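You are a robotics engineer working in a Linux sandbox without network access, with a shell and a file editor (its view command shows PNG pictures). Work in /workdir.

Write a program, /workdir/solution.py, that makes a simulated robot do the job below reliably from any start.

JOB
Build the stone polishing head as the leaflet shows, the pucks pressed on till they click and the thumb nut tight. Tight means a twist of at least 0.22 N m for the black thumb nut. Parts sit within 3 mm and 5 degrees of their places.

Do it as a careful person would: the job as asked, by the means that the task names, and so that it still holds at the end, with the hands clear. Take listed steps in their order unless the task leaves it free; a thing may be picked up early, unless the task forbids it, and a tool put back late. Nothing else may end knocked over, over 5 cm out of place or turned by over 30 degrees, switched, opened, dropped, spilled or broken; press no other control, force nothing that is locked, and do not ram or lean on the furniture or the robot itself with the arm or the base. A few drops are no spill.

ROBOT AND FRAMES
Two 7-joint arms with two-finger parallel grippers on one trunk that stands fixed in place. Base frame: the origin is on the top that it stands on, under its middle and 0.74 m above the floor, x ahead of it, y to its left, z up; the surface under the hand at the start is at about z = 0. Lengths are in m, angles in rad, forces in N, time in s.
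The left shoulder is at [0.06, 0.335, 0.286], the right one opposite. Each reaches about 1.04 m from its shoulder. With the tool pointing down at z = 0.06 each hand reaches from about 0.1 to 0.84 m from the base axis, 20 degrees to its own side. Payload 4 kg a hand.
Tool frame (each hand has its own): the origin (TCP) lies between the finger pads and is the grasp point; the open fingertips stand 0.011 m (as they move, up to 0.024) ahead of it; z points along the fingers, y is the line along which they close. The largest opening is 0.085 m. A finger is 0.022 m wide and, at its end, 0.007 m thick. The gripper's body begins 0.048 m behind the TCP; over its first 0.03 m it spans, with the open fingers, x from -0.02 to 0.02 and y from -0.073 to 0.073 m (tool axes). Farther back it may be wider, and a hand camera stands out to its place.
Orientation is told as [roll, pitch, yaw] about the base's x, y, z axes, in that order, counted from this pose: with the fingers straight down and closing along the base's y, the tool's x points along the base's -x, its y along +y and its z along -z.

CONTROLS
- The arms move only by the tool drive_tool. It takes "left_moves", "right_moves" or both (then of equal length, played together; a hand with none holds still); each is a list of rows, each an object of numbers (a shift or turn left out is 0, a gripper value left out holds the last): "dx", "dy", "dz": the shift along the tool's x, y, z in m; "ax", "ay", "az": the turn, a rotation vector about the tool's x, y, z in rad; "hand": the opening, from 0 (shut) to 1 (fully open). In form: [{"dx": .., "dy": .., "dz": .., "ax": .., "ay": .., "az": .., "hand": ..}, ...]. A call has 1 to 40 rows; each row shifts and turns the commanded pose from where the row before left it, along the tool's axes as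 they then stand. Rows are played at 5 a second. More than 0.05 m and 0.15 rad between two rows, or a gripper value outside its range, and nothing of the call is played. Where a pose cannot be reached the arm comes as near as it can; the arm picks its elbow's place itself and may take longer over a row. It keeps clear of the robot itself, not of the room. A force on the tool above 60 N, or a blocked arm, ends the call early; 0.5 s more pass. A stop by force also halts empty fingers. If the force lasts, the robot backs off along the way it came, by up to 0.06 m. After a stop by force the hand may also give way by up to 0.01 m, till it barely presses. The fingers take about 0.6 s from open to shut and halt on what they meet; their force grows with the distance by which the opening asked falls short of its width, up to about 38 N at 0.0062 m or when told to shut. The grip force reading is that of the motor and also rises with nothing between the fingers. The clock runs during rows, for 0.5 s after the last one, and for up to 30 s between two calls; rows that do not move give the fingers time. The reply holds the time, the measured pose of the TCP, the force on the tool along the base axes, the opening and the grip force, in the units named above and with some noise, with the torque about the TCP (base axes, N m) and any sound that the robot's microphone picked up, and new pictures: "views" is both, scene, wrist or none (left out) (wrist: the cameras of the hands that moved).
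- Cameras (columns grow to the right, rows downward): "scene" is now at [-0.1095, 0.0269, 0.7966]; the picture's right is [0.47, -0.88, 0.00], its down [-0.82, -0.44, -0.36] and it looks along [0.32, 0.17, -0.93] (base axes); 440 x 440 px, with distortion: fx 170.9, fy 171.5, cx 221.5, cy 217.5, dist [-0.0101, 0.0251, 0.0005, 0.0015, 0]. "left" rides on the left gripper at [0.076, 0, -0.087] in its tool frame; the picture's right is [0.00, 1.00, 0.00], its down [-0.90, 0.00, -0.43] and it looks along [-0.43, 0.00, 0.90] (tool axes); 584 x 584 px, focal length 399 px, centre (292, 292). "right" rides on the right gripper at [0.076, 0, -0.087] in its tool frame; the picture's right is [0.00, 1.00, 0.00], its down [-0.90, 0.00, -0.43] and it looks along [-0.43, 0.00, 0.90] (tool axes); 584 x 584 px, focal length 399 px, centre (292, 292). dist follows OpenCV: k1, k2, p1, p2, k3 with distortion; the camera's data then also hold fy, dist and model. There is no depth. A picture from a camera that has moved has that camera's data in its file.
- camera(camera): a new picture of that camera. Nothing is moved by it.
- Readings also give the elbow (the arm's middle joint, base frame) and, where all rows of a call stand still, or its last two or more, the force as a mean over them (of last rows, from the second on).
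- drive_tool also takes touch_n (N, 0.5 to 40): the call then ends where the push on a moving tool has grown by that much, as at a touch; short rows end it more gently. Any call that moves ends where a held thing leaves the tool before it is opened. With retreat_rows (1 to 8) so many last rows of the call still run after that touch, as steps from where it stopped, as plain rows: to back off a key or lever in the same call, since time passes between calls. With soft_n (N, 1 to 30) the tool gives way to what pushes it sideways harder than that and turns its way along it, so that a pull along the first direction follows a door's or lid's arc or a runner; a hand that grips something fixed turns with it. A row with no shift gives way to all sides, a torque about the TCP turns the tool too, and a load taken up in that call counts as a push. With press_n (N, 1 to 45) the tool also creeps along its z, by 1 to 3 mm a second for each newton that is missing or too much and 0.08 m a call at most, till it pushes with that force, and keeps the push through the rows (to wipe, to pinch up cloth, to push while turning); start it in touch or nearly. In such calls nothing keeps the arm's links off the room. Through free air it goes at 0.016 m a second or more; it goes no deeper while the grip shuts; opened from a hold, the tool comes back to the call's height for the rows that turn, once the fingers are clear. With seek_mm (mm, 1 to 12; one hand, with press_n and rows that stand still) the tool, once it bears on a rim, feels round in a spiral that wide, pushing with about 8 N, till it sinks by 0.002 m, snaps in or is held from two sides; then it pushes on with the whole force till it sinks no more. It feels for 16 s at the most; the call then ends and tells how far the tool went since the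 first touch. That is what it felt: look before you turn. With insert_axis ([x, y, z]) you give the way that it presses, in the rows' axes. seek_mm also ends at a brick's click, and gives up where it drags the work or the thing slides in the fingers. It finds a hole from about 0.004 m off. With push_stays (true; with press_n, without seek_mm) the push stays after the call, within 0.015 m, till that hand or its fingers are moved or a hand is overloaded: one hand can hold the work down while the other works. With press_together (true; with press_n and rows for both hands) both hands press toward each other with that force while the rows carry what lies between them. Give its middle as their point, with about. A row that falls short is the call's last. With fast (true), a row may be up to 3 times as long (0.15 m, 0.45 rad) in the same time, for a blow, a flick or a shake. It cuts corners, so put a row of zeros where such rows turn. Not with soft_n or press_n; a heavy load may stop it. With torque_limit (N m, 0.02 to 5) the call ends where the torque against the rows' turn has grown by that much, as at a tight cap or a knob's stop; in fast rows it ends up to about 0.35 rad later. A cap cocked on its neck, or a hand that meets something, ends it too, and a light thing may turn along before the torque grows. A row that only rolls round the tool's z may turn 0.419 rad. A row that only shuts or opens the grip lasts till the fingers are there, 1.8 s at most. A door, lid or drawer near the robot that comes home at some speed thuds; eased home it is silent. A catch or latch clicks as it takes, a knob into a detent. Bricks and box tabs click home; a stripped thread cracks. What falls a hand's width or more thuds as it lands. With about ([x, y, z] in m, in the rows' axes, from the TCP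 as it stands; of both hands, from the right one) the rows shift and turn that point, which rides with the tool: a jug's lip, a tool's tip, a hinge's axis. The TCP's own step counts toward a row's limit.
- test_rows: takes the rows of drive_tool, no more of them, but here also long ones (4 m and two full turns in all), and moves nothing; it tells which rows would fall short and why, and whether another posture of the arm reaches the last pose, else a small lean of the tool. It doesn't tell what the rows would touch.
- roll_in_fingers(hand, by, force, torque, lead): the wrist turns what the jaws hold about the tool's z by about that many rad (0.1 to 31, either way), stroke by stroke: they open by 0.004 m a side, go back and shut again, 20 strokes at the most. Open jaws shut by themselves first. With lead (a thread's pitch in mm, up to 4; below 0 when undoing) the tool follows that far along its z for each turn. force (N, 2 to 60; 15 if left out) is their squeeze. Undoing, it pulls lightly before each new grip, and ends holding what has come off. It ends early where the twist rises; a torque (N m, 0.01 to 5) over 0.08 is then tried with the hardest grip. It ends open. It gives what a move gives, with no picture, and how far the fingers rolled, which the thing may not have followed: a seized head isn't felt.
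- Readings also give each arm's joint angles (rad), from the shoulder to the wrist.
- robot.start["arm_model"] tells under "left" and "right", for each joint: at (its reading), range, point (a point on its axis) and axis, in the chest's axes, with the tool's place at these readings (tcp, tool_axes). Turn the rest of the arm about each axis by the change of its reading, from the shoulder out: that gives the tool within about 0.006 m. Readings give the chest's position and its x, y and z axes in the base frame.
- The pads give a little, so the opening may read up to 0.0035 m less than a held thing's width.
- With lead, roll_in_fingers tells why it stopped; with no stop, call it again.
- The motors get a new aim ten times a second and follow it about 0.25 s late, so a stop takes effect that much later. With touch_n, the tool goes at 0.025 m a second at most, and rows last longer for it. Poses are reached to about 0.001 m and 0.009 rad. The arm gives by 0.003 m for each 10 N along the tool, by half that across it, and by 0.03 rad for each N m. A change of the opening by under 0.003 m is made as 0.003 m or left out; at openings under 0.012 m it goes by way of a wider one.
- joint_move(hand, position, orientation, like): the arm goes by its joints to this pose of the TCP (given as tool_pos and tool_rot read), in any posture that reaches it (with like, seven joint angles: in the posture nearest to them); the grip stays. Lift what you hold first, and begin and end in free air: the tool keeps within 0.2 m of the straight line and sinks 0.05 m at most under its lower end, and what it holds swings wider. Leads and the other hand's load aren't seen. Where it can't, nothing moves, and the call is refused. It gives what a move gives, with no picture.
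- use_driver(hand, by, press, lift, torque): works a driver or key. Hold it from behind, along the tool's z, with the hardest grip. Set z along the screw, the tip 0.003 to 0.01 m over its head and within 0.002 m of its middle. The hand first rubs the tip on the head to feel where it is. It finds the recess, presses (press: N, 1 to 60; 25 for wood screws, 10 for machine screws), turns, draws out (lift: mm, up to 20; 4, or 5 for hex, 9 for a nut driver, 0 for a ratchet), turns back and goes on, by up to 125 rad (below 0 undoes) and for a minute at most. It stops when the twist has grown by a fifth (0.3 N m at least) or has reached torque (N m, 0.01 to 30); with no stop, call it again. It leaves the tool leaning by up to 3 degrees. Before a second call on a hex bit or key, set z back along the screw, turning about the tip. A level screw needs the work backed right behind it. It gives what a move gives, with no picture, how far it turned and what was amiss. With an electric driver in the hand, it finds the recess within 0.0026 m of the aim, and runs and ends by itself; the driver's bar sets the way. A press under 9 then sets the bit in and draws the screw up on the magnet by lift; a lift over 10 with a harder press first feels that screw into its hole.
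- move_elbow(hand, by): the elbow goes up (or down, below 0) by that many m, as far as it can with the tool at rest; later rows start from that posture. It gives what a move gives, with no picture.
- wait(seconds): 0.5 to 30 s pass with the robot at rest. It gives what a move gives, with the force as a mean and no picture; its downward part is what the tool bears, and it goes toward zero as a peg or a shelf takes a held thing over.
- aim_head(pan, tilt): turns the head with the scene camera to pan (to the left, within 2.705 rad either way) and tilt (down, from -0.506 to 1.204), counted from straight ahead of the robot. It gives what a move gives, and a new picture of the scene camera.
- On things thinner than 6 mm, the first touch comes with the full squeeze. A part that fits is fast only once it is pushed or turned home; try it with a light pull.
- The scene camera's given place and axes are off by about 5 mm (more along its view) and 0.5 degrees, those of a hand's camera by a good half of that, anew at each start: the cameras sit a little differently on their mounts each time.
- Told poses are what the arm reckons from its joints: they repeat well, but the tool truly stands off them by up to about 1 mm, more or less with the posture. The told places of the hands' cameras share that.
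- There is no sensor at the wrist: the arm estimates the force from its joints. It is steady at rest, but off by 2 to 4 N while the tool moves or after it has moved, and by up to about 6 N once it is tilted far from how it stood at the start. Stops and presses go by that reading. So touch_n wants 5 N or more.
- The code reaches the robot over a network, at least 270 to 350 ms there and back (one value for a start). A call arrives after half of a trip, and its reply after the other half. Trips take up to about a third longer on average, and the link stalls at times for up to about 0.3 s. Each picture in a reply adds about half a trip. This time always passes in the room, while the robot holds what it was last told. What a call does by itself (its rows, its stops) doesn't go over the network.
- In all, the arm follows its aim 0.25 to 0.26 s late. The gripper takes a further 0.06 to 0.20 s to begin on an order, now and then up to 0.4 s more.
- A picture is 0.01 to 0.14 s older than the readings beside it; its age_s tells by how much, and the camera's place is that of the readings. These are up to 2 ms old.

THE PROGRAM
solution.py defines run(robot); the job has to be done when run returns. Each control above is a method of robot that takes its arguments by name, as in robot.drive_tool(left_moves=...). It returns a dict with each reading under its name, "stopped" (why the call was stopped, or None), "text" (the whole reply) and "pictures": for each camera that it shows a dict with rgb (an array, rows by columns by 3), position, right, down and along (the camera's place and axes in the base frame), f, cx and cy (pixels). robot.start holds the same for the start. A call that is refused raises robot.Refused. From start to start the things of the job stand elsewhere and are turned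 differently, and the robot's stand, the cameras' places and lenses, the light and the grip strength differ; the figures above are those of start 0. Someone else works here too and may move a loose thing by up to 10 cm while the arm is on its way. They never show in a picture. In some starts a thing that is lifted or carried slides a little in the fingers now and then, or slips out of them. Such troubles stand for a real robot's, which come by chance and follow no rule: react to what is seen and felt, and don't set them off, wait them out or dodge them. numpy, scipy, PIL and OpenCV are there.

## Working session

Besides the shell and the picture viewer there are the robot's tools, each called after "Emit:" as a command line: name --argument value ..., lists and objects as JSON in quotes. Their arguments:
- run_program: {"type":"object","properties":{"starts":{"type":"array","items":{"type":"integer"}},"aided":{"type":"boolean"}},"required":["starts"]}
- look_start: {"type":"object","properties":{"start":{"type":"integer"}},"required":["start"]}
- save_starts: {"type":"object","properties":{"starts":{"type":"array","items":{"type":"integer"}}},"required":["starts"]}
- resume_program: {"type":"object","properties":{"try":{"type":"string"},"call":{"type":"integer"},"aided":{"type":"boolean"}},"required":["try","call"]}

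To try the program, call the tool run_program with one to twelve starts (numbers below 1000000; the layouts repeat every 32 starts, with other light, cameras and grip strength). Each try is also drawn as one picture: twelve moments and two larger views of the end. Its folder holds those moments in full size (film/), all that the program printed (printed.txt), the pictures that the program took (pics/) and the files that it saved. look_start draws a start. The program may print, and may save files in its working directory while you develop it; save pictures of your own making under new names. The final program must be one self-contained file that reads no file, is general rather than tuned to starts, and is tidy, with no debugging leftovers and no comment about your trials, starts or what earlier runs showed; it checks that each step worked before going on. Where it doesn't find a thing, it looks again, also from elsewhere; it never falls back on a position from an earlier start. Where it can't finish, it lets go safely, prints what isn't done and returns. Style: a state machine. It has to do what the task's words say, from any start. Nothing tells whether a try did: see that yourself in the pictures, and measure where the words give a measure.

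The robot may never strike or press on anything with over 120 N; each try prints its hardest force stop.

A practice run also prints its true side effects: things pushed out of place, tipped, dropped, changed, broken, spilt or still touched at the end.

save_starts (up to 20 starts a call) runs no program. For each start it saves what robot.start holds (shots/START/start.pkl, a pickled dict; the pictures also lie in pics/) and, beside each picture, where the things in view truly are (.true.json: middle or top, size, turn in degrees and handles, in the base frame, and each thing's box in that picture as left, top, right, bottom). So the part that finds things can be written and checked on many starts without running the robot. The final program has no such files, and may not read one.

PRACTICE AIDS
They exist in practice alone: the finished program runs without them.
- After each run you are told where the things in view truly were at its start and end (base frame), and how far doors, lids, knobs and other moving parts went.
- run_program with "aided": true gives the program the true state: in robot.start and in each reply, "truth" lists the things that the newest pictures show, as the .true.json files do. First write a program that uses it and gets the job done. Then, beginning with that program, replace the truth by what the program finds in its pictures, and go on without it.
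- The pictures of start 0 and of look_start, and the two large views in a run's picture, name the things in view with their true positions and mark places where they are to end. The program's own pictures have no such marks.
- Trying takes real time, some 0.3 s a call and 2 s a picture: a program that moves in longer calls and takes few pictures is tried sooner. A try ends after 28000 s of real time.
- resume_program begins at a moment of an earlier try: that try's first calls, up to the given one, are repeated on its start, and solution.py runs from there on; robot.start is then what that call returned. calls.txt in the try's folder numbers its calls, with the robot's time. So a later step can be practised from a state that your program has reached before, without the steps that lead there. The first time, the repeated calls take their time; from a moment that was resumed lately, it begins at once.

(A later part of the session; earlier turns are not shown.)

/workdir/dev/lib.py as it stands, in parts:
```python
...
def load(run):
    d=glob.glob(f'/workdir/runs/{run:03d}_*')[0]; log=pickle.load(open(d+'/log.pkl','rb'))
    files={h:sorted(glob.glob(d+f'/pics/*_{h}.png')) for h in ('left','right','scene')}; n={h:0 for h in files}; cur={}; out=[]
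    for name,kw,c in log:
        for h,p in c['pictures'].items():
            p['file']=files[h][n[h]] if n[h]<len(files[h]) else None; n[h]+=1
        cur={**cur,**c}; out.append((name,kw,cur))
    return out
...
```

```bash
cd /workdir && cat src/e_plan.py dev/t_plan.py dev/lib.py dev/harness.py dev/build.py dev/mont.py
```

```text
# ------------------------------------------------------------------ planning

TILTS = (0.0, -0.1, 0.1, -0.2, 0.2, -0.3, 0.3, -0.42, 0.42, -0.55, 0.55, -0.7)
ALL_ROUND = np.arange(36) * TURN / 36
HOVER = 0.05  # of the hand over a grasp, for a last look
CARRY = 0.062  # of a carried part's foot over the table
PICK_PLAY, RELEASE_PLAY = 0.012, 0.007  # how much wider than a part the fingers open


def holds(kind):
    """The poses that the hand can take on a part, in the part's frame."""
    flips = (np.pi, 0.0) if kind in (BRUSH, SPLASH) else (0.0,)
    poses = np.array([(0, 0, 0, flip + TURN / 4 * (kind is SPLASH), tilt) for flip in flips for tilt in TILTS])
    heading, tilt = poses[:, 3:].T
    # A tilted pad reaches low with one corner only, so that corner goes to the part's middle.
    poses[:, :2] = [SPLASH_WALL * (kind is SPLASH), 0] - (0.02 * tilt).clip(-0.006, 0.006)[:, None] * direction(heading)
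    poses[:, 2] = kind.tips + FINGER_HALF_WIDTH * abs(np.sin(tilt))
    poses[:, :3] -= tip_reach(kind.width) * tool_axes(poses)[..., 2]
    return poses


def turned_poses(place, local, turns):
    """Poses given in a part's frame, for each turn of the part at that place (poses x turns x 5)."""
    yaws = yaw_of(place) + np.asarray(turns)
    x, y, z, heading, tilt = local.T[..., None]
    parts = (place[0, 3] + x * np.cos(yaws) - y * np.sin(yaws), place[1, 3] + x * np.sin(yaws) + y * np.cos(yaws),
             place[2, 3] + z, heading + yaws, tilt)
    return np.stack(np.broadcast_arrays(*parts), axis=-1)


def alike(poses, pose, shift, turn):
    return ((length(poses[..., :2] - pose[:2]) < shift) & (abs(wrap(poses[..., 3] - pose[3])) < turn)
            & (abs(poses[..., 4] - pose[4]) < turn / 2))


# hold: the hand's pose in the part's frame.  pick and put: its poses at both ends.  step: the step
# that is done, or None if the part is only set down where a better hold on it can be had.
Plan = namedtuple('Plan', 'cost arm thing hold pick put step')


class Planner:
    """Chooses the hand, its poses and its routes."""

    def __init__(self, table):
        self.table = table
        self.failed = []

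    def grasps(self, arm, kind, place, local, turns, play, relief):
        """The poses for these holds and turns, and what each costs."""
        poses = turned_poses(place, local, turns)
        costs = arm.costs(poses, hand_points(kind.width + play), relief) + 2 * poses[..., 4] ** 2
        costs += 0.3 * arm.strain(raised(poses, CARRY).reshape(-1, 5)).reshape(costs.shape)
        costs += 3 * excess(poses[..., 4], 0) ** 2  # The camera gets a flat view on that side.
        for failed_arm, pose in self.failed:
            costs += 1.5 * (failed_arm is arm) * alike(poses, pose, 0.03, 0.4)
        return poses, costs

    def picks(self, arm, kind, place, local, relief):
        turns = np.arange(0, TURN - 0.01, kind.period) if kind.period else ALL_ROUND
        return self.grasps(arm, kind, place, local, turns, PICK_PLAY, relief)

    def puts(self, arm, step, local, relief):
        turns = (0.0,) if step.kind is BRUSH else ALL_ROUND
        poses, costs = self.grasps(arm, step.kind, self.table.disc @ step.site, local, turns, RELEASE_PLAY, relief)
        if step.kind is NUT:  # It needs room for a sixth of a turn.
            costs = np.max([np.roll(costs, k, axis=1) for k in range(7)], axis=0)
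        return poses, costs + 3 * poses[..., 4] ** 2

    def plan(self, things, steps, current):
        """The cheapest way to get one of these things nearer to one of these steps, or None."""
        kind, arms = steps[0].kind, self.table.arms
        local, relief = holds(kind), self.table.relief()
        puts = [(arm, step, *self.puts(arm, step, local, relief)) for arm in arms for step in steps]
        finisher, _, _, last_costs = min(puts, key=lambda put: put[3].min())
        plans = []
        for thing, arm in itertools.product(things, arms):
            picks, costs = self.picks(arm, kind, thing.place, local, self.table.relief(thing))
            costs = costs + 0.15 * (arm is not current) + 0.5 * (thing.worth < 0.6)
            for _, step, poses, put_costs in (put for put in puts if put[0] is arm):
                totals = costs.min(axis=1) + put_costs.min(axis=1)
                k = totals.argmin()
                plans.append(Plan(totals[k], arm, thing, local[k], picks[k, costs[k].argmin()],
                                  poses[k, put_costs[k].argmin()], step))
            k = costs.min(axis=1).argmin()
            plans.append(Plan(costs[k].min() + last_costs.min() + 1.6, arm, thing, local[k],
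                              picks[k, costs[k].argmin()], None, None))
        for plan in sorted(plans, key=lambda plan: plan.cost):
            if plan.cost < np.inf and plan.step is None:
                plan = plan._replace(put=self.set_down(plan, finisher, local[last_costs.min(axis=1).argmin()]))
            if plan.cost < np.inf and plan.put is not None:
                return plan
        return None

    def set_down(self, plan, next_arm, next_hold):
        """A pose at a bare spot where the plan's hand can leave its part and the next hold be taken."""
        kind, relief = plan.thing.kind, self.table.relief(plan.thing)
        bare = (relief.heights == 0) & ~self.table.unexplained() & self.table.inside(GROUND, 0.02)
        room = cv2.distanceTransform(bare.astype(np.uint8), cv2.DIST_L2, 5)[::10, ::10] * CELL
        spots = GROUND[::10, ::10]
        need = length(kind.shape.points[:, :2]).max() + 0.015
        guess = (40 * excess(need + 0.02, room) + 0.5 * length(spots[..., :2] - plan.pick[:2])
                 + sum(10 * excess(abs(length((spots - arm.shoulder)[..., :2]) - 0.47), 0.14) for arm in (plan.arm, next_arm)))
        best = (np.inf, None)
        for spot_, rough in sorted(zip(spots[room > need], guess[room > need]), key=lambda pair: pair[1])[:60:3]:
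            poses, costs = self.grasps(plan.arm, kind, level(*spot_), plan.hold[None], ALL_ROUND, PICK_PLAY, relief)
            _, after = self.grasps(next_arm, kind, level(*spot_), next_hold[None], ALL_ROUND, PICK_PLAY, relief)
            totals = rough + costs[0] + (after[0] if kind is BRUSH else after.min())
            if totals.min() < best[0]:
                best = (totals.min(), poses[0, totals.argmin()])
        return best[1]

    def route(self, arm, goal, floor, points, pivot=(0.0, 0.0)):
        """Legs of poses that lead to the goal, crossing with the TCP no lower than the floor.

        points (tool frame) have to stay clear.  The hand turns about the pivot, given in the level
        frame of its heading.
        """
        relief = self.table.relief()
        ends = np.array([place_pose(arm.aim), goal])
        azimuths = bearing(arm.posture(ends)[1])
        ends[:, 3] = azimuths + wrap(ends[:, 3] - azimuths)
        across = direction(bearing(ends[1, :2] - ends[0, :2]) + TURN / 4)
        best = (np.inf, None)
        for height, bulge in itertools.product((floor, floor + 0.06, 0.24, 0.34), (0, 0.07, -0.07, 0.15, -0.15, 0.28, -0.28)):
            detour = 3 * abs(height - floor) + 2 * abs(bulge)
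            if detour >= best[0]:
                continue
            span = np.hypot(length(ends[1, :3] - ends[0, :3]), np.pi * bulge)
            count = int(max(span / 0.038, length(ends[1, 3:] - ends[0, 3:]) / 0.125)) + 1
            shares = np.linspace(0, 1, 3 * count + 1)[:, None]
            first, last = np.maximum(ends, [-np.inf, -np.inf, height, -np.inf, -np.inf])
            poses = first + shares * (last - first)
            swing = pivot[0] * direction(poses[:, 3]) + pivot[1] * direction(poses[:, 3] + TURN / 4)
            poses[:, :2] += swing[0] + shares * (swing[-1] - swing[0]) - swing + bulge * np.sin(np.pi * shares) * across
            costs = arm.costs(raised(poses, -0.006), points, relief)
            costs[:3] = np.minimum(costs[:3], 5)
            cost = detour + costs.max() + costs.mean()
            if cost < best[0]:
                best = (cost, poses[::3])
        if best[1] is None:
            raise Setback(f'no clear way for the {arm.name} hand')
        legs = np.array_split(best[1][1:], len(best[1]) // 14 + 1)
        if best[1][0, 2] > ends[0, 2] + 0.002:
            legs.insert(0, best[1][:1])
        if best[1][-1, 2] > ends[1, 2] + 0.002:
            legs.append(ends[1:])
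        return legs

    def rest_pose(self, arm):
        """High up and as far out to the arm's own side as the table reaches."""
        poses = np.array([arm.around(arm.side * azimuth, 0.27, 0.74, tilt=-1.1) for azimuth in np.linspace(0.9, -0.5, 8)])
        outside = ~self.table.inside(poses, 0.13)
        return poses[outside.argmin() if not outside.all() else -1]

    def studies(self, arm, point, distance):
        """Poses from which the camera sees a point from four sides, as far as the arm can take them."""
        relief, chosen = self.table.relief(), []
        azimuth = bearing(point - arm.shoulder)
        for twist, far in ((-2.0, 1.0), (-0.7, 1.25), (0.7, 0.9), (2.0, 1.1)):
            poses = lattice((0,), (0,), (0,), azimuth - twist + np.linspace(-0.5, 0.5, 5), TILTS[:9])
            sight = apply(CAMERA, np.array([0, -0.08, 1]) * distance * far)
            poses[:, :3] = point - tool_axes(poses) @ sight
            costs = arm.costs(raised(poses, -0.01), hand_points(FULL_OPENING), relief) + 3 * poses[:, 4] ** 2
            if costs.min() < 3:
                chosen.append(poses[costs.argmin()])
        return chosen

    def viewpoint(self, current, tried):
        """The arm and pose from which the camera would clear up the most doubt."""
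        table, best = self.table, (0.0, None, None)
        doubt = (table.doubt * table.inside(GROUND, -0.06) * (table.heights() == 0))[::8, ::8]
        keep = doubt > 0.02 * doubt.max()
        points, doubt = GROUND[::8, ::8][keep], doubt[keep]
        doubt = doubt * (np.min([length((points - arm.shoulder)[:, :2]) for arm in table.arms], axis=0) < 0.85)
        for arm in table.arms:
            poses = np.array([arm.around(azimuth, radius, 0.62, twist) for azimuth, radius, twist in
                              lattice(np.linspace(-1.8, 1.8, 13), (0.28, 0.42, 0.58), np.linspace(-2.2, 2.2, 6))])
            for pose, cost in zip(poses, arm.costs(poses, hand_points(FULL_OPENING), table.relief())):
                if cost > 1.5 or any(alike(pose, other, 0.08, 0.6) for other in tried):
                    continue
                camera = pose_place(pose) @ CAMERA
                local = apply(inverse(camera), points)
                right, down = (local[:, :2] / np.maximum(local[:, 2:], 0.01)).T
                shown = (abs(right) < 0.62) & (down > -0.62) & (down < 0.25) & (length(local) < 0.65)
                for foot in [np.zeros(2)] + [other.shoulder[:2] for other in table.arms]:
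                    rays, to_foot = points[:, :2] - camera[:2, 3], foot - camera[:2, 3]
                    nearest = (rays @ to_foot / (length(rays) ** 2 + 1e-9)).clip(0, 1)
                    shown &= length(nearest[:, None] * rays - to_foot) > 0.07
                gain = (doubt * shown / length(local) ** 2).sum() * (1.0 if arm is current else 0.6)
                if gain > best[0]:
                    best = (gain, arm, pose)
        return best[1:]
from lib import *
import time
def setup(s):
    r=pickle.load(open(f'../shots/{s}/start.pkl','rb'));TT=json.load(open(f'../shots/{s}/pics/000_scene.true.json'))['things'];T=truth(TT)
    class R: start=r
    b=S.Body(R); tb=S.Table(b.arms); tb.wood[:]=True
    for k,p in T:
        if k is S.DISC: tb.disc=p
        else: tb.things.append(S.Thing(k,p,3))
    l=[t for t in TT if 'leaflet' in t['name']][0]; y=np.radians(l['yaw'])+np.pi/2
    tb.leaflets=[S.level(*l['centre'][:2],0,y)@S.level(-0.0965)]
    if s in (2,5,22,26): tb.outline=np.array([[0,-1,-0.445],[0,1,-0.415]])
    elif s==9: tb.outline=np.array([[0.707,-0.707,-0.62],[-0.707,0.707,-0.24]])
    else: tb.outline=np.array([[1,0,-0.77],[-1,0,-0.09],[0,1,-[p for k,p in T if k is S.SPLASH][0][1,3]-0.13]])
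    return b,tb
if __name__=='__main__':
  for s in map(int,sys.argv[1:]):
    b,tb=setup(s); P=S.Planner(tb); todo=list(S.STEPS); cur=None; out=[]; t0=time.time()
    for n in range(30):
        if not todo: break
        k=todo[0].kind; steps=[x for x in todo if x.kind is k]
        pl=P.plan(tb.all_of(k),steps,cur)
        if pl is None: out.append('FAIL '+k.name); break
        cur=pl.arm; tb.remove(pl.thing); held=S.inverse(S.pose_place(pl.hold))
        tag=''
        try:
            cur.aim=S.pose_place(pl.pick); floor=S.CARRY+pl.hold[2]; g=pl.put.copy(); g[2]=floor
            piv=(S.level(yaw=-pl.hold[3])@S.level(*-pl.hold[:3]))[:2,3]
            legs=P.route(cur,g,floor,np.vstack([S.hand_points(k.width),S.apply(held,k.shape.points[::2])]),piv)
            z=max(l[:,2].max() for l in legs)
            if z>floor+.01: tag='^%.2f'%(z-floor)
        except S.Setback: tag='NOROUTE'
        out.append('%s%s%s%.1f%s%s'%(k.name[0],cur.name[0].upper(),'>' if pl.step is None else '',pl.cost,'t%.1f'%pl.hold[4] if pl.hold[4] else '',tag))
        if pl.step is None: tb.things.append(S.Thing(k,S.pose_place(pl.put)@held,3))
        else: todo=[x for x in todo if x is not pl.step]; tb.head.add(k.shape,pl.step.site)
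    print(s,' '.join(out),'%.0fs'%(time.time()-t0),flush=True)
import glob,sys,types,pickle,json
import numpy as np,cv2
S=types.ModuleType('S')
for f in sorted(glob.glob('/workdir/src/*.py')): exec(compile(open(f).read(),f,'exec'),S.__dict__)
sys.path.insert(0,'/workdir/dev')
from mont import mont
np.set_printoptions(suppress=True,precision=4,linewidth=170)
def tool(r,h): return S.make_place(r[h+'_tool_pos'],S.Rotation.from_euler('xyz',r[h+'_tool_rot']).as_matrix()@np.diag([-1.,1,-1]))
def mkview(p,r,h,tone=None,mount=np.zeros(6),margin=14):
    v=S.View(p,S.wood_tone([p]) if tone is None else tone,mount)
    if h!='scene': v.clear=v.without(tool(r,h),S.finger_pieces(r[h+'_grip_width']),margin)
    return v
def draw(v,items,scale=1.0,crop=None,mask=True,gamma=0.75):
    im=(255*(v.rgb[...,::-1]/255)**gamma).astype('u1').copy()
    if mask: im[cv2.morphologyEx(v.clear.astype('u1'),cv2.MORPH_GRADIENT,np.ones((2,2)))>0]=(255,0,255)
    im=cv2.resize(im,None,fx=scale,fy=scale,interpolation=cv2.INTER_CUBIC)
    for k,(sh,pl) in enumerate(items):
        e=S.Edges(v,sh,pl)
        for u in v.project(S.apply(pl,e.points)): cv2.circle(im,tuple(np.round(((u+.5)*scale-.5)*16).astype(int)),int(9*scale**.5),[(0,255,255),(255,255,0),(0,0,255)][k%3],-1,cv2.LINE_AA,shift=4)
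    if crop is not None:
        c=v.project(crop[0]);im=cv2.getRectSubPix(im,(int(crop[1]*scale),)*2,(float(c[0]*scale),float(c[1]*scale)))
    return im[::-1,::-1].copy()
NAMES={'red cushion ring':'RING','green polishing puck':'PUCK','blue brush block':'BRUSH','brass clamp washer':'WASHER','black thumb nut':'NUT','yellow splash ring':'SPLASH','drive disc':'DISC'}
def truth(things):
    out=[]
    for t in things:
        if t['name'] in NAMES:
            k=getattr(S,NAMES[t['name']]);y=np.radians(t['yaw']);pl=S.level(*t['centre'][:2],t['foot_top_z'][0],y)
            if k is S.BRUSH: pl=pl@S.level(0.0135)
            if k is S.DISC: pl=pl@S.level(yaw=np.pi/2)
            out.append((k,pl))
    return out
def load(run):
    d=glob.glob(f'/workdir/runs/{run:03d}_*')[0]; log=pickle.load(open(d+'/log.pkl','rb'))
    files={h:sorted(glob.glob(d+f'/pics/*_{h}.png')) for h in ('left','right','scene')}; n={h:0 for h in files}; cur={}; out=[]
    for name,kw,c in log:
        for h,p in c['pictures'].items():
            p['file']=files[h][n[h]] if n[h]<len(files[h]) else None; n[h]+=1
        cur={**cur,**c}; out.append((name,kw,cur))
    return out
def pic(r,h):
    p=dict(r['pictures'][h]); p['rgb']=cv2.imread(p['file'])[...,::-1].copy(); return p
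import pickle as _pickle, time as _time, traceback as _tb
_plain_run=run
class _Spy:
    def __init__(s,robot):
        s._r=robot; s.start=robot.start; s.Refused=robot.Refused; s._log=[]; s._keep('start',{},robot.start)
    def _keep(s,name,kw,r):
        c={k:v for k,v in r.items() if k!='pictures'}
        c['pictures']={n:{k:v for k,v in p.items() if k!='rgb'} for n,p in (r.get('pictures') or {}).items()}
        s._log.append((name,kw,c))
    def __getattr__(s,name):
        f=getattr(s._r,name)
        def g(**kw):
            r=f(**kw); s._keep(name,kw,r); return r
        return g
def run(robot):
    global SPY
    SPY=spy=_Spy(robot); t=_time.process_time()
    try: _plain_run(spy)
    except Exception: print(_tb.format_exc()[-1200:])
    finally:
        _pickle.dump(spy._log,open('log.pkl','wb')); print('calls',len(spy._log),'pics',sum(len(c['pictures']) for _,_,c in spy._log),'cpu %.0f'%(_time.process_time()-t))
import sys,glob
txt=''.join(open(f).read() for f in sorted(glob.glob('/workdir/src/*.py')))
for extra in sys.argv[1:]: txt+='\n\n'+open(f'/workdir/dev/{extra}.py').read()
open('/workdir/solution.py','w').write(txt); compile(txt,'solution.py','exec'); print(txt.count('\n'),'lines')
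import sys,cv2,numpy as np
def mont(files,out,cols=3,scale=1.0,rot=False,label=True):
    ims=[]
    for f in files:
        im=cv2.imread(f) if isinstance(f,str) else f.copy()
        if rot: im=im[::-1,::-1].copy()
        im=cv2.resize(im,None,fx=scale,fy=scale,interpolation=cv2.INTER_CUBIC if scale>1 else cv2.INTER_AREA)
        if label and isinstance(f,str): cv2.putText(im,f.split('/')[-1][:-4],(3,14),0,0.5,(0,255,255),1)
        ims.append(im)
    h=max(i.shape[0] for i in ims);w=max(i.shape[1] for i in ims)
    ims=[np.pad(i,((0,h-i.shape[0]),(0,w-i.shape[1]),(0,0))) for i in ims]
    while len(ims)%cols: ims.append(ims[0]*0)
    cv2.imwrite(out,np.vstack([np.hstack(ims[i:i+cols]) for i in range(0,len(ims),cols)]))
if __name__=='__main__':
    a=sys.argv[1:]
    mont(a[3:],a[0],int(a[1]),abs(float(a[2])),float(a[2])<0)
```

View /workdir/dev/lay0.png

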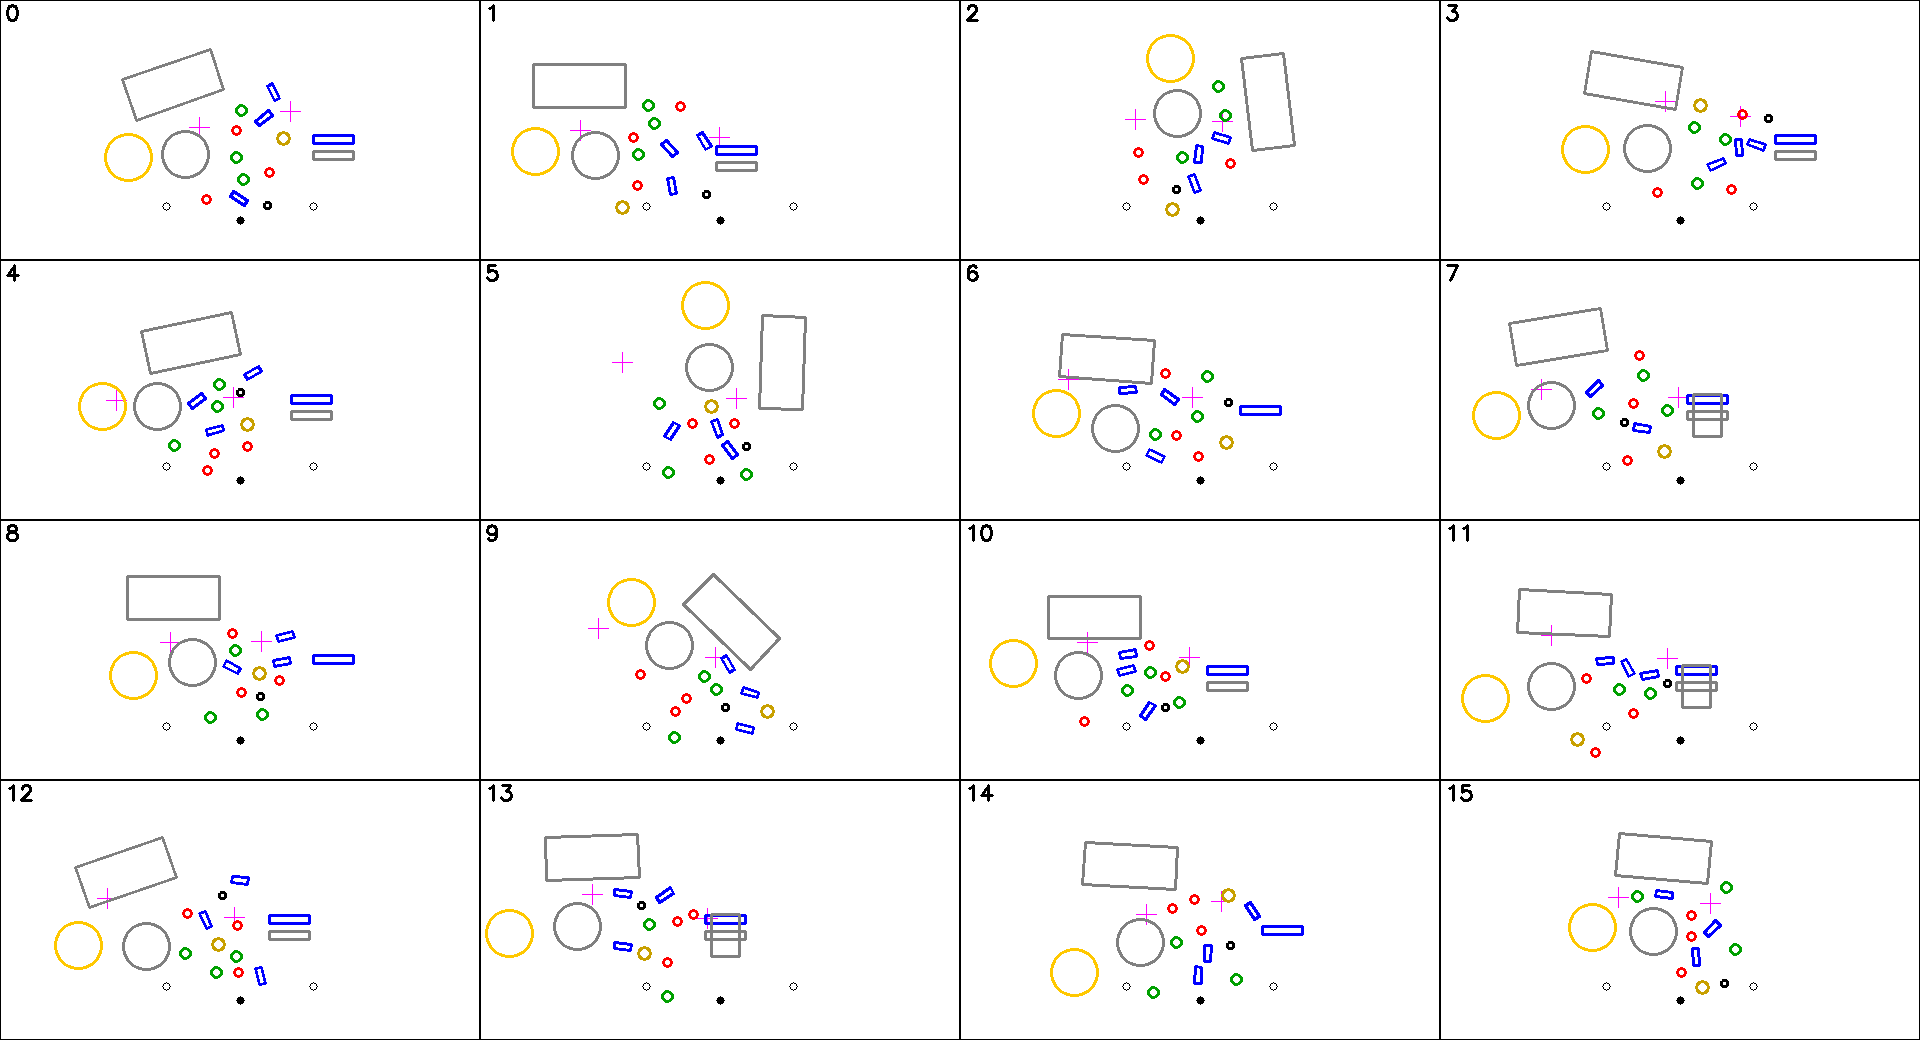

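View /workdir/dev/lay1.png

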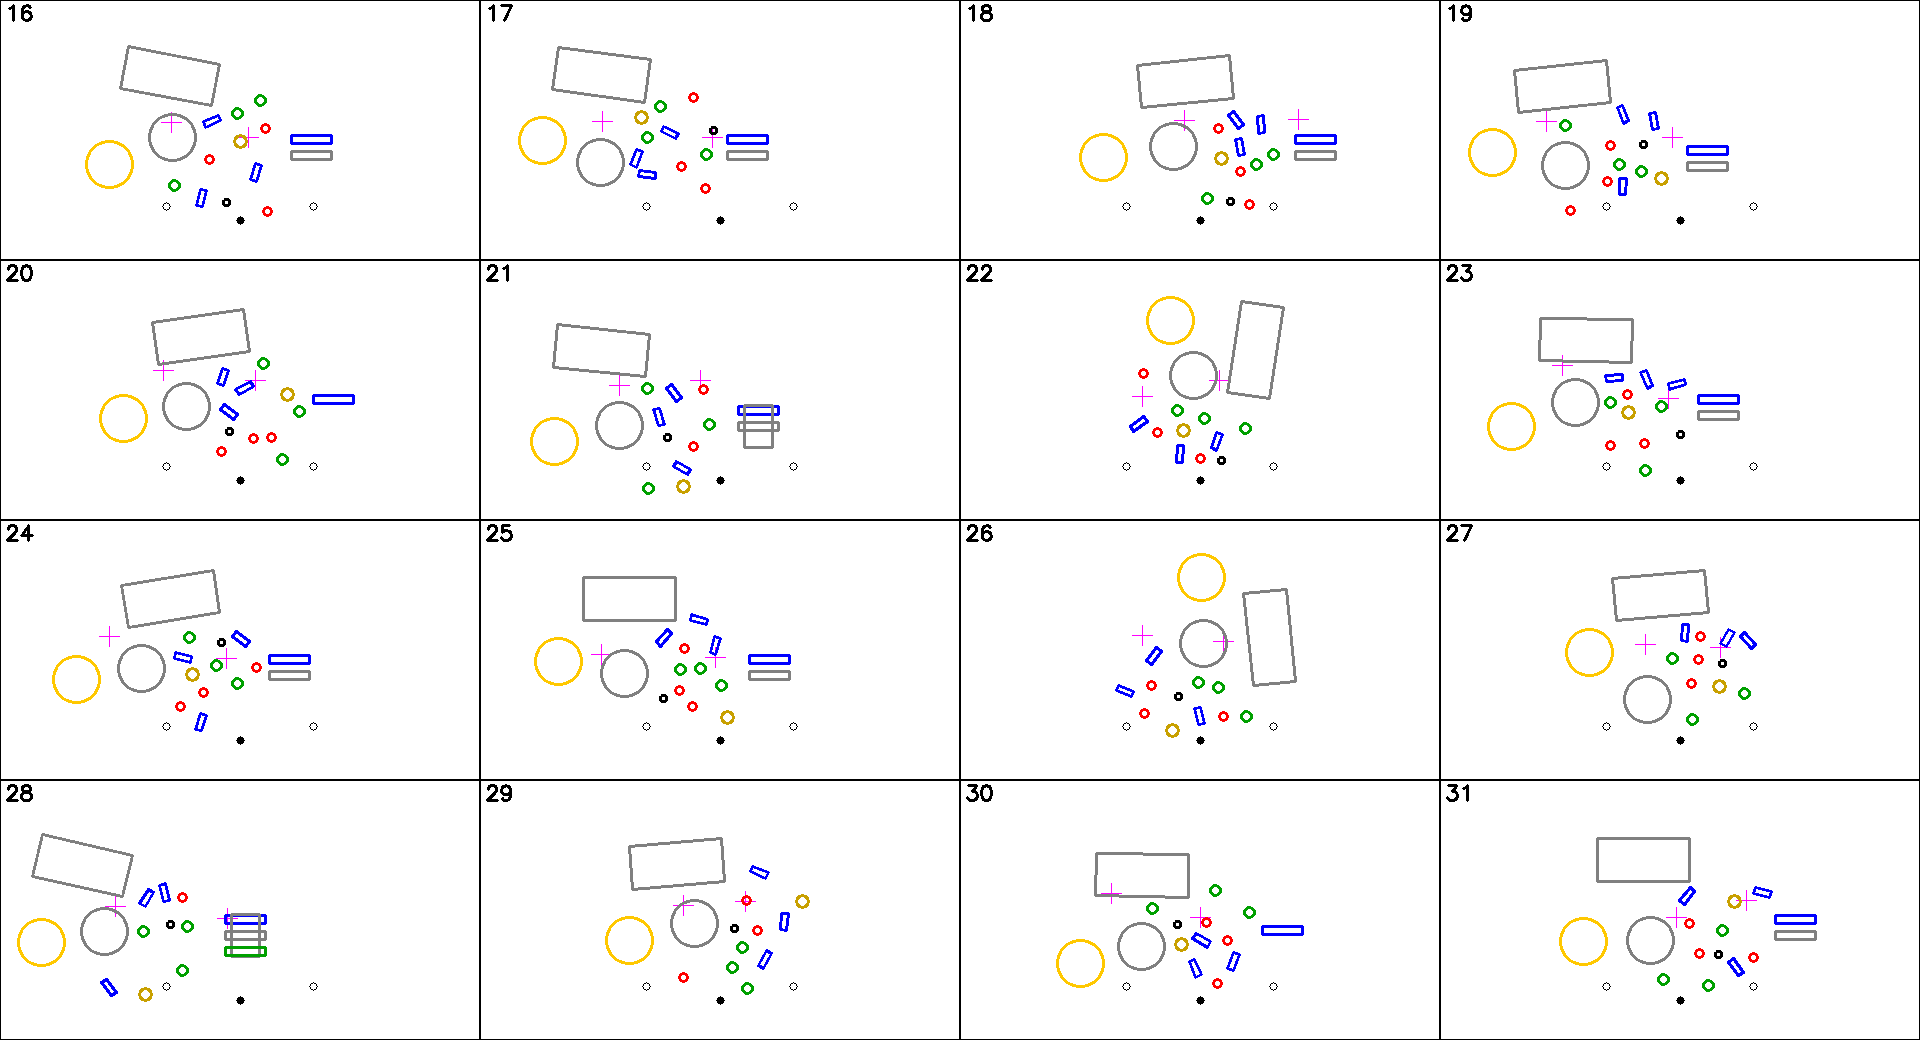

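```bash
cd /workdir && python3 - <<'E'
import json,collections
for s in range(32):
    names=collections.Counter(); other=[]
    seen={}
    for c in ('scene','left','right'):
        T=json.load(open(f'shots/{s}/pics/000_{c}.true.json'))['things']
        for t in T: seen[(t['name'],tuple(t['centre']))]=t
    for t in seen.values():
        if any(w in t['name'] for w in ('cushion','puck','brush block','washer','thumb','splash','disc')): names[t['name'].split()[-1] if 'splash' not in t['name'] else 'splash']+=1
        elif 'leaflet' not in t['name']: other.append((t['name'],[round(v,2) for v in t['centre']],t.get('size')))
    print(s,sum(names.values()),dict(names) if sum(names.values())!=13 else '',other if s in (0,7,11,13,21,28) else [o[0] for o in other])
E
```

```text
0 13  [('blue lens', [0.36, -0.42, 0.01], [0.186, 0.036, 0.006]), ('white reflector', [0.29, -0.42, 0.01], [0.186, 0.036, 0.01])]
1 13  ['blue lens', 'white reflector']
2 13  []
3 13  ['blue lens', 'white reflector']
4 13  ['blue lens', 'white reflector']
5 13  []
6 13  ['blue lens']
7 12 {'disc': 1, 'ring': 3, 'block': 2, 'washer': 1, 'splash': 1, 'puck': 3, 'nut': 1} [('blue lens', [0.36, -0.12, 0.01], [0.186, 0.036, 0.006]), ('white reflector', [0.29, -0.12, 0.01], [0.186, 0.036, 0.01]), ('parts rest', [0.29, -0.12, 0.01], [0.13, 0.19, 0.01])]
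8 13  ['blue lens']
9 13  []
10 13  ['blue lens', 'white reflector']
11 12 {'disc': 1, 'ring': 3, 'block': 3, 'washer': 1, 'splash': 1, 'puck': 2, 'nut': 1} [('blue lens', [0.31, -0.07, 0.01], [0.186, 0.036, 0.006]), ('white reflector', [0.24, -0.07, 0.01], [0.186, 0.036, 0.01]), ('parts rest', [0.24, -0.07, 0.01], [0.13, 0.19, 0.01])]
12 13  ['blue lens', 'white reflector']
13 12 {'disc': 1, 'ring': 3, 'block': 3, 'washer': 1, 'splash': 1, 'puck': 2, 'nut': 1} [('blue lens', [0.36, -0.03, 0.01], [0.186, 0.036, 0.006]), ('white reflector', [0.29, -0.03, 0.01], [0.186, 0.036, 0.01]), ('parts rest', [0.29, -0.03, 0.01], [0.13, 0.19, 0.01])]
14 13  ['blue lens']
15 13  []
16 13  ['blue lens', 'white reflector']
17 13  ['blue lens', 'white reflector']
18 13  ['blue lens', 'white reflector']
19 13  ['blue lens', 'white reflector']
20 13  ['blue lens']
21 12 {'disc': 1, 'ring': 2, 'block': 3, 'washer': 1, 'splash': 1, 'puck': 3, 'nut': 1} [('blue lens', [0.31, -0.17, 0.01], [0.186, 0.036, 0.006]), ('white reflector', [0.24, -0.17, 0.01], [0.186, 0.036, 0.01]), ('parts rest', [0.24, -0.17, 0.01], [0.13, 0.19, 0.01])]
22 13  []
23 13  ['blue lens', 'white reflector']
24 13  ['blue lens', 'white reflector']
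25 13  ['blue lens', 'white reflector']
26 13  []
27 13  []
28 11 {'disc': 1, 'ring': 1, 'block': 3, 'washer': 1, 'splash': 1, 'puck': 3, 'nut': 1} [('blue lens', [0.36, -0.03, 0.01], [0.186, 0.036, 0.006]), ('white reflector', [0.29, -0.03, 0.01], [0.186, 0.036, 0.01]), ('parts rest', [0.29, -0.03, 0.01], [0.13, 0.19, 0.01]), ('green lamp board', [0.22, -0.03, 0.01], [0.186, 0.036, 0.003])]
29 13  []
30 13  ['blue lens']
31 13  ['blue lens', 'white reflector']
```

```bash
cd /workdir && cat dev/exp1.py dev/exp2.py; ls runs; ls runs/007*/ | head; head -c 1500 runs/007*/printed.txt
```

```text
np.set_printoptions(suppress=True,precision=4,linewidth=170)
NAMES={'red cushion ring':RING,'green polishing puck':PUCK,'blue brush block':BRUSH,'brass clamp washer':WASHER,'black thumb nut':NUT,'yellow splash ring':SPLASH,'drive disc':DISC}
def truth(things):
    out=[]
    if isinstance(things,dict): things=things['things']
    for t in things:
        if t['name'] in NAMES:
            k=NAMES[t['name']];y=np.radians(t['yaw']);pl=level(*t['centre'][:2],t['foot_top_z'][0],y)
            if k is BRUSH: pl=pl@level(0.0135)
            if k is DISC: pl=pl@level(yaw=np.pi/2)
            out.append((k,pl))
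    return out
def brief(r):
    return [l[:330] for l in r['text'].split('\n') if not l.startswith(('chest','head','left_','right_','clock','truth'))]
class X:
    def __init__(s,robot,h='left'):
        s.b=Body(robot); s.a=Arm(s.b,h); s.h=h; s.tone=None
    def go(s,pose,still=0,limit=ROW_SHIFT,hand=None,show=False,**kw):
        a=s.a; pl=pose if np.ndim(pose)==2 else pose_place(np.array(pose,float))
        rows=a.rows([pl],limit)+[{}]*still
        if hand is not None: rows[0]=dict(rows[0],hand=hand/0.085)
        for i in range(0,len(rows),40): r=a.play(rows[i:i+40],**(kw if i+40>=len(rows) else {}))
        a.aim=pl
        if r['stopped'] or 'out of reach' in r['text']: a.aim=a.place; show=True
        if show: s.show(r)
        return r
    def show(s,r):
        a=s.a; print(' #',len(SPY._log)-1,brief(r),np.round(a.place[:3,3]*1000,1),'F',a.reading('ft_force'),'T',a.reading('torque'),a.opening)
    def grip(s,w): return s.a.play([dict(hand=min(1,w/0.085))])
    def view(s,r=None):
        r=r or s.b.call('camera',camera=s.h); p=r['pictures'][s.h]
        if s.tone is None: s.tone=wood_tone(p)
        v=View(p,s.tone,s.a.mount); v.clear=v.without(s.a.place,finger_corners(s.a.opening),3); return v
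    def look(s,pose,**kw): return s.view(s.go(pose,still=2,views='wrist',**kw))
    def head(s,xy,h,period=TURN):
        az=bearing(np.array(xy[:2])-s.a.shoulder[:2]); return az+wrap(h-az,period)
    def over(s,xy,z,h,**kw):
        p=place_pose(s.a.aim); az0=bearing(p[:2]-s.a.shoulder[:2]); h0=az0+wrap(p[3]-az0); h=s.head(xy,h)
        zt=max(z,p[2],0.10)
        if p[2]<zt: s.go([*p[:2],zt,h0,0])
        pls=[pose_place(np.r_[p[:2]+(np.array(xy[:2])-p[:2])*t,zt,h0+(h-h0)*t,0]) for t in np.linspace(0,1,7)[1:]]
        for i in (0,3): 
            r=s.a.play(s.a.rows(pls[i:i+3])); s.a.aim=pls[i+2]
            if r['stopped'] or 'out of reach' in r['text']: s.show(r); raise Exception('stop')
        return s.look([*xy[:2],z,h,0],**kw)
    def pick(s,k,pl,tipz,h,grasp=(0,0)):
        g=apply(pl,np.r_[grasp,0])
        v=s.over(g,0.075,h,hand=min(0.085,k.width+0.02))
        f=fit(v,k.shape,pl,[.003,.003,0,0,0,.03*(k is BRUSH)+.5*(k is NUT)],[.01,.01,0,0,0,.2*(k.period>0)])
        print(k.name,'fit',round(f.share,2),np.round(difference(pl,f.place)*1000,1)); pl=f.place;g=apply(pl,np.r_[grasp,0])
        s.go([*g[:2],tipz+tip_reach(k.width),h,0],still=1); s.grip(0.0); s.held=inverse(s.a.place)@pl; print('grip',s.a.opening); s.k=k
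    def put(s,site,h,clear,err=(0,0)):
        k=s.k;a=s.a
        goal=s.disc@site; turn=wrap(h-place_pose(a.aim)[3])
        def tool_for(goal):
            hp=a.aim@s.held
            if k is BRUSH: t=wrap(yaw_of(goal)-yaw_of(hp))
            else: t=wrap(h-place_pose(a.aim)[3])
            return level(*goal[:3,3])@level(yaw=t)@level(*-hp[:3,3])@a.aim
        t=place_pose(tool_for(goal)); 
        s.over(t,0.10,t[3]) if False else None
        v=s.over(t,t[2]+clear,t[3])
        for it in range(2):
            f=fit(v,k.shape,a.place@s.held,[.002,.002,0,0,0,0],[.003,.003,.001,.01,.01,.02*(k.period>0)])
            print(' in hand',round(f.share,2),np.round(difference(a.place@s.held,f.place)*1000,1)); s.held=inverse(a.place)@f.place
            d=fit(v,s.shape,s.disc,[.002,.002,0,0,0,0.02],[.003,.003,0,0,0,.03],v.without(f.place,k.shape.corners(),5))
            print(' disc',round(d.share,2),np.round(difference(s.disc,d.place)*1000,1))
            goal=d.place@site; e=goal[:2,3]+err-f.place[:2,3]; ey=wrap(yaw_of(goal)-yaw_of(f.place)) if k is BRUSH else 0
            print(' err',np.round(e*1000,2),round(ey,3))
            c=f.place[:3,3]; to=level(*e)@level(*c)@level(yaw=ey)@level(*-c)@a.aim
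            if it==0: v=s.look(to)
            else: s.go(to,still=2)
        s.seat=a.place[2,3]-(f.place[2,3]-goal[2,3]); print(' seat tcp z',round(s.seat*1000,1))
        s.shape.add(k.shape,site)
    def down(s,extra=0.003,n=6,limit=0.004):
        r=s.go(level(z=s.seat-extra-s.a.place[2,3])@s.a.aim,limit=limit,touch_n=n,show=True); print(' above seat',round((s.a.place[2,3]-s.seat)*1000,1)); return r
    def leave(s):
        s.grip(s.k.width+0.012); p=place_pose(s.a.aim);p[2]=0.1; r=s.go(p,still=1,views='wrist')
        for t in r['truth']['things'] if isinstance(r['truth'],dict) else r['truth']:
            if t['name'] in NAMES and length(np.array(t['centre'][:2])-s.disc[:2,3])<0.1: print('   ',t['name'],t['centre'],t['yaw'],t['tilt'],t['foot_top_z'])
    def calib(s,D):
        a=s.a;vs=[];ps=[]
        az=bearing(D[:2,3]-a.shoulder[:2])
        for dh,z in ((-1.5,.11),(0,.15),(1.5,.11),(0,.09)):
            v=s.over(D[:2,3]+direction(az+dh)*(0.02 if z>0.1 else 0.05),z,az+dh); f=fit(v,DISC.shape,D,[.008,.008,0,0,0,.04],[.01,.01,.01,.01,.01,.1]); vs.append(v);ps.append(f.place)
            print('cal',round(f.share,2),np.round(difference(D,f.place)*1000,1))
        a.mount,s.disc,sh=calibrate(vs,DISC.shape,ps,D,[.01,.01,.001,.003,.003,.1]); print('mount',a.mount*1000,sh,difference(D,s.disc)*1000)
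def run(robot):
    x=X(robot); a=x.a; T=truth(robot.start['truth']); x.shape=disc_shape()
    R=Arm(x.b,'right'); R.play(R.rows([pose_place(np.array([0.33,-0.5,0.33,place_pose(R.aim)[3],0]))]))
    D=[p for k,p in T if k is DISC][0]
    p=place_pose(a.aim);p[2]=0.33;x.go(p)
    x.b.call('joint_move',hand='left',position=[0.36,0.12,0.25],orientation=[0,0,np.pi-0.6],like=[0.6,0.2,0,1.9,0,1.0,0]); a.aim=a.place
    x.calib(D)
    def nearest(k): return min((p for kk,p in T if kk is k),key=lambda p:abs(length(p[:2,3]-a.shoulder[:2])-0.42))
    az=lambda p: bearing(p[:2,3]-a.shoulder[:2])
    peg=max(PEGS,key=lambda g:length((x.disc@g)[:2,3]-a.shoulder[:2]))
    hp=x.head((x.disc@peg)[:2,3],yaw_of(x.disc@peg),np.pi)
    p=nearest(RING); x.pick(RING,p,0.002,az(p)); x.put(peg,hp,0.026); x.down(); x.leave()
    p=nearest(PUCK); x.pick(PUCK,p,0.004,az(p)); x.put(peg@level(z=0.01),hp,0.016); x.down()
    for n in (10,18,26,35):
        r=a.play([{}]*6,press_n=n); x.show(r); a.aim=a.place
    x.leave()
    p=nearest(BRUSH); h=x.head(p[:2,3],yaw_of(p),np.pi); x.pick(BRUSH,p,0.006,h)
    pocket=min(POCKETS,key=lambda g:abs(wrap(yaw_of(x.disc@g)+h-yaw_of(p)-az(x.disc@g))))
    x.put(pocket,0,0.012); x.down(); x.show(a.play([{}]*6,press_n=15)); a.aim=a.place; x.leave()
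    hc=x.head(x.disc[:2,3],yaw_of(x.disc@peg),np.pi)
    p=nearest(WASHER); x.pick(WASHER,p,0.002,az(p)); x.put(level(z=PLATE),hc,0.031); x.down(); x.leave()
    p=nearest(NUT); x.pick(NUT,p,0.003,az(p)); x.put(level(z=PLATE+0.009),hc,0.022); x.down()
    for i in range(4):
        r=x.b.call('roll_in_fingers',hand='left',by=31,lead=1.25,torque=0.3); x.show(r)
        x.view()
        if 'tight' in r['text'] or 'rose' in r['text']: break
def run(robot):
    robot.start=dict(robot.start); 
    robot.start.setdefault('arm_model',{h:{'point':[[0.06,y,0],[0,0,0]]} for h,y in (('left',.33),('right',-.33))})
    x=X(robot); a=x.a; x.shape=disc_shape(); a.mount=np.array([-3.1905,-0.1285,-3.1654,-0.2679,3.0766,0.8349])/1000
    x.disc=level(0.332,0.121,0,np.radians(249))@offset(np.array([-0.091,0.5651,-0.1525,0.627,-0.6093,6.7589])/1000)
    def tr(r):
        print([(t['name'][-6:],t['centre'],t['yaw'],t['tilt']) for t in r['truth'] if t['name'][-4:] in ('disc',' nut','ring') and t['name'][:3]!='red'])
    x.show(a.play([{}]*3)); x.grip(0); x.show(a.play([{}]*3))
    for lim in (0.2,0.3,0.4,0.5,0.7,1.0):
        r=a.play([{'az':0.03}]*25,torque_limit=lim,views='wrist'); print(lim,r['stopped'],a.reading('tool_rot'),a.reading('torque'),a.opening,[l for l in r['text'].split('\n') if 'heard' in l]); tr(r)
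        r=a.play([{}]*3); print('   rest',a.reading('tool_rot'),a.reading('torque'))
        x.grip(0.045); r=a.play([{}]*3); print('   open',a.reading('tool_rot'),a.reading('torque')); x.grip(0)
    x.grip(0.045); a.aim=a.place; p=place_pose(a.aim); p[2]=0.12; p[4]=0; x.go(p); a.aim=a.place; tr(x.go(p,still=2,views='wrist'))
    C=level(0.286,0.439); g=0.3
    v=x.over(C[:2,3]+direction(g)*0.104,0.11,g-np.pi/2,hand=0.026)
    f=fit(v,SPLASH.shape,C,[.004,.004,0,0,0,0],[.01,.01,0,0,0,0]); print(f.share,difference(C,f.place)*1000); C=f.place
    x.go([*(C[:2,3]+direction(g)*0.1039),0.012+tip_reach(0.006),g-np.pi/2,0],still=2); x.show(x.grip(0)); held=inverse(a.place)@C
    v=x.look(level(z=0.062)@a.aim); x.show(x.b.readings); tr(x.b.readings)
    f=fit(v,SPLASH.shape,a.place@held,[.003,.003,0,0.03,0.03,0],[.005,.005,.005,.05,.05,0]); print(f.share,difference(a.place@held,f.place)*1000)
    d=yaw_of(x.disc)+np.pi/6; d=g-0.3+wrap(d-g+0.3,np.pi/3)
    v=x.over(x.disc[:2,3]+direction(d)*0.1039,0.10,d-np.pi/2); tr(x.b.readings)
    for z in (0.06,0.025):
        v=x.look(level(z=z+0.012+tip_reach(0.006)-a.aim[2,3])@a.aim)
        f=fit(v,SPLASH.shape,a.place@held,[.003,.003,0,0.02,0.02,0],[.005,.005,.005,.05,.05,0]); print(f.share,difference(a.place@held,f.place)*1000); held=inverse(a.place)@f.place
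        e=x.disc[:2,3]-f.place[:2,3]; print(e); x.go(level(*e)@a.aim,still=2)
    x.seat=0.007+0.012+tip_reach(0.006); x.down(); x.k=SPLASH; x.grip(0.016); tr(x.go(level(z=0.09)@a.aim,still=1,views='wrist'))
002_start1
004_start0
005_start0
006_start3
007_start18
008_start18
calls.txt
film
film.png
log.pkl
pics
printed.txt
solution.py
cal 0.52 [-2.4 -1.5 -1.1 15.  13.7  9.6]
cal 0.79 [ 1.6 -1.5 -2.8  1.8  3.3  5.6]
cal 0.58 [ 1.9  1.8 -2.  10.9  9.8 22.3]
cal 0.5 [ 1.1 -0.5 -1.2 12.2  2.9 -9. ]
mount [-3.1905 -0.1285 -3.1654 -0.2679  3.0766  0.8349] 0.8268330733229329 [-0.091   0.5651 -0.1525  0.627  -0.6093  6.7589]
cushion ring fit 0.69 [ 0.6 -0.6  0.   0.   0.   0. ]
grip 0.0376
 in hand 0.35 [-0.3 -0.9 -0.3 -1.6 -1.4 -0. ]
 disc 0.78 [-0.  -0.1  0.   0.  -0.   0.1]
 err [0.35 0.97] 0
 in hand 0.35 [-0.4  0.4 -0.4 -1.3 -0.9  0. ]
 disc 0.81 [-0.1 -0.   0.   0.   0.  -0.2]
 err [ 0.01 -0.09] 0
 seat tcp z 44.7
 # 29 ["left joints allow a turn about the tool's z of: [4.887, -3.491]", "stopped in row 4 (left hand): the force on the tool changed by as much as was asked; the commanded pose now lies on the row's line, as far along as the tool got"] [401.1 131.7  62.9] F [-1.6, 1.8, 1.8] T [-0.26, -0.08, -0.07] 0.0376
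 above seat 18.2
    drive disc [0.332, 0.121, 0.022] 159.0 0 [0.0, 0.043]
    red cushion ring [0.401, 0.132, 0.023] 58.0 0 [0.018, 0.028]
puck fit 0.56 [-0.5  0.4  0.   0.   0.   0. ]
grip 0.0496
 in hand 0.74 [ 0.2 -0.6 -1.   0.8  1.3 -0. ]
 disc 0.8 [ 0.4 -0.1  0.   0.   0.  -0.1]
 err [ 0.53 -0.37] 0
 in hand 0.66 [-0.4  0.1 -0.  -0.5  0.4  0. ]
 disc 0.82 [ 0.  -0.3  0.   0.   0.  -0.6]
 err [0.27 0.62] 0
 seat tcp z 55.0
 # 43 ["left joints allow a turn about the tool's z of: [4.887, -3.491]", "stopped in row 5 (left hand): the force on the tool changed by as much as was asked; the command
```

```bash
cd /workdir && cut -c1-330 runs/008*/printed.txt | head -50
```

```text
 # 1 ["left joints allow a turn about the tool's z of: [2.793, -5.76]"] [332.4 121.4  59.7] F [0.2, 2.0, 0.3] T [-0.13, 0.12, -0.09] 0.0483
 # 3 ["left joints allow a turn about the tool's z of: [2.793, -5.76]"] [332.4 121.4  59.7] F [0.4, 1.9, 0.4] T [-0.14, 0.12, -0.09] 0.0323
0.2 stopped in row 2 (left hand): the torque grew by the amount asked; the commanded pose is now the measured one [0.005, 0.017, 1.016] [0.1, 0.25, -0.13] 0.0323 []
[('e disc', [0.332, 0.121, 0.022], 159.0, 0), ('h ring', [0.286, 0.439, 0.014], -125.0, 0), ('mb nut', [0.332, 0.121, 0.04], -77.0, 0)]
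   rest [0.005, 0.018, 1.019] [0.08, 0.26, -0.04]
   open [0.005, 0.018, 1.019] [0.09, 0.25, 0.0]
0.3 stopped in row 9 (left hand): the torque grew by the amount asked; the commanded pose is now the measured one [0.005, 0.019, 0.78] [-0.15, 0.31, 0.09] 0.0323 []
[('e disc', [0.332, 0.121, 0.022], 159.0, 0), ('h ring', [0.286, 0.439, 0.014], -125.0, 0), ('mb nut', [0.332, 0.121, 0.04], -91.0, 0)]
   rest [0.005, 0.019, 0.782] [-0.17, 0.31, 0.09]
   open [0.005, 0.019, 0.785] [-0.2, 0.34, 0.18]
0.4 None [-0.007, 0.023, 0.049] [-0.37, -0.09, 0.33] 0.0323 []
[('e disc', [0.332, 0.121, 0.022], 159.0, 0), ('h ring', [0.286, 0.439, 0.014], -125.0, 0), ('mb nut', [0.332, 0.121, 0.04], -131.0, 0)]
   rest [-0.007, 0.023, 0.042] [-0.35, -0.06, 0.08]
   open [-0.009, 0.017, 0.032] [-0.33, -0.11, -0.09]
0.5 stopped in row 3 (left hand): the torque grew by the amount asked; the commanded pose is now the measured one [-0.009, 0.017, -0.007] [-0.25, 0.07, -0.07] 0.0323 []
[('e disc', [0.332, 0.121, 0.022], 159.0, 0), ('h ring', [0.286, 0.439, 0.014], -125.0, 0), ('mb nut', [0.332, 0.121, 0.04], -134.0, 0)]
   rest [-0.009, 0.017, -0.002] [-0.54, 0.09, 0.2]
   open [-0.009, 0.017, -0.002] [-0.4, 0.08, 0.07]
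0.7 None [-0.017, 0.003, -0.733] [-0.24, -0.05, 0.52] 0.0333 []
[('e disc', [0.332, 0.121, 0.022], 159.0, 0), ('h ring', [0.286, 0.439, 0.014], -125.0, 0), ('mb nut', [0.332, 0.121, 0.04], -171.0, 0)]
   rest [-0.016, 0.003, -0.74] [-0.3, -0.05, 0.31]
   open [-0.016, 0.003, -0.749] [-0.32, -0.18, 0.01]
1.0 None [-0.021, -0.005, -1.483] [-0.21, -0.15, 0.61] 0.0333 []
[('e disc', [0.332, 0.121, 0.022], 159.0, 0), ('h ring', [0.286, 0.439, 0.014], -125.0, 0), ('mb nut', [0.332, 0.121, 0.04], 176.0, 0)]
   rest [-0.021, -0.003, -1.489] [-0.2, -0.17, 0.47]
   open [-0.019, -0.004, -1.498] [-0.38, -0.07, -0.08]
[('e disc', [0.332, 0.121, 0.022], 159.0, 0), ('h ring', [0.286, 0.439, 0.014], -125.0, 0), ('mb nut', [0.332, 0.121, 0.04], 176.0, 0)]
 # 37 ['left hand out of reach, approached as far as the arm can: row 5 (row 5: joint 6, 7 at its end (1 is at the shoulder); short by 0.014 m and 0.122 rad)', "left joints allow a turn about the tool's z of: [0.0, -6.283]"] [340.4 177.6 119.5] F [1.1, 0.7, 0.1] T [-0.15, 0.1, -0.13] 0.0451
Traceback (most recent call last):
  File "solution.py", line 741, in run
    try: _plain_run(spy)
         ~~~~~~~~~~^^^^^
  File "solution.py", line 710, in run
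    v=x.over(C[:2,3]+direction(g)*0.104,0.11,g-np.pi/2,hand=0.026)
  File "solution.py", line 650, in over
    if r['stopped'] or 'out of reach' in r['text']: s.show(r); raise Exception('stop')
                                                               ^^^^^^^^^^^^^^^^^^^^^^^
Exception: stop

calls 38 pics 7 cpu 0
```

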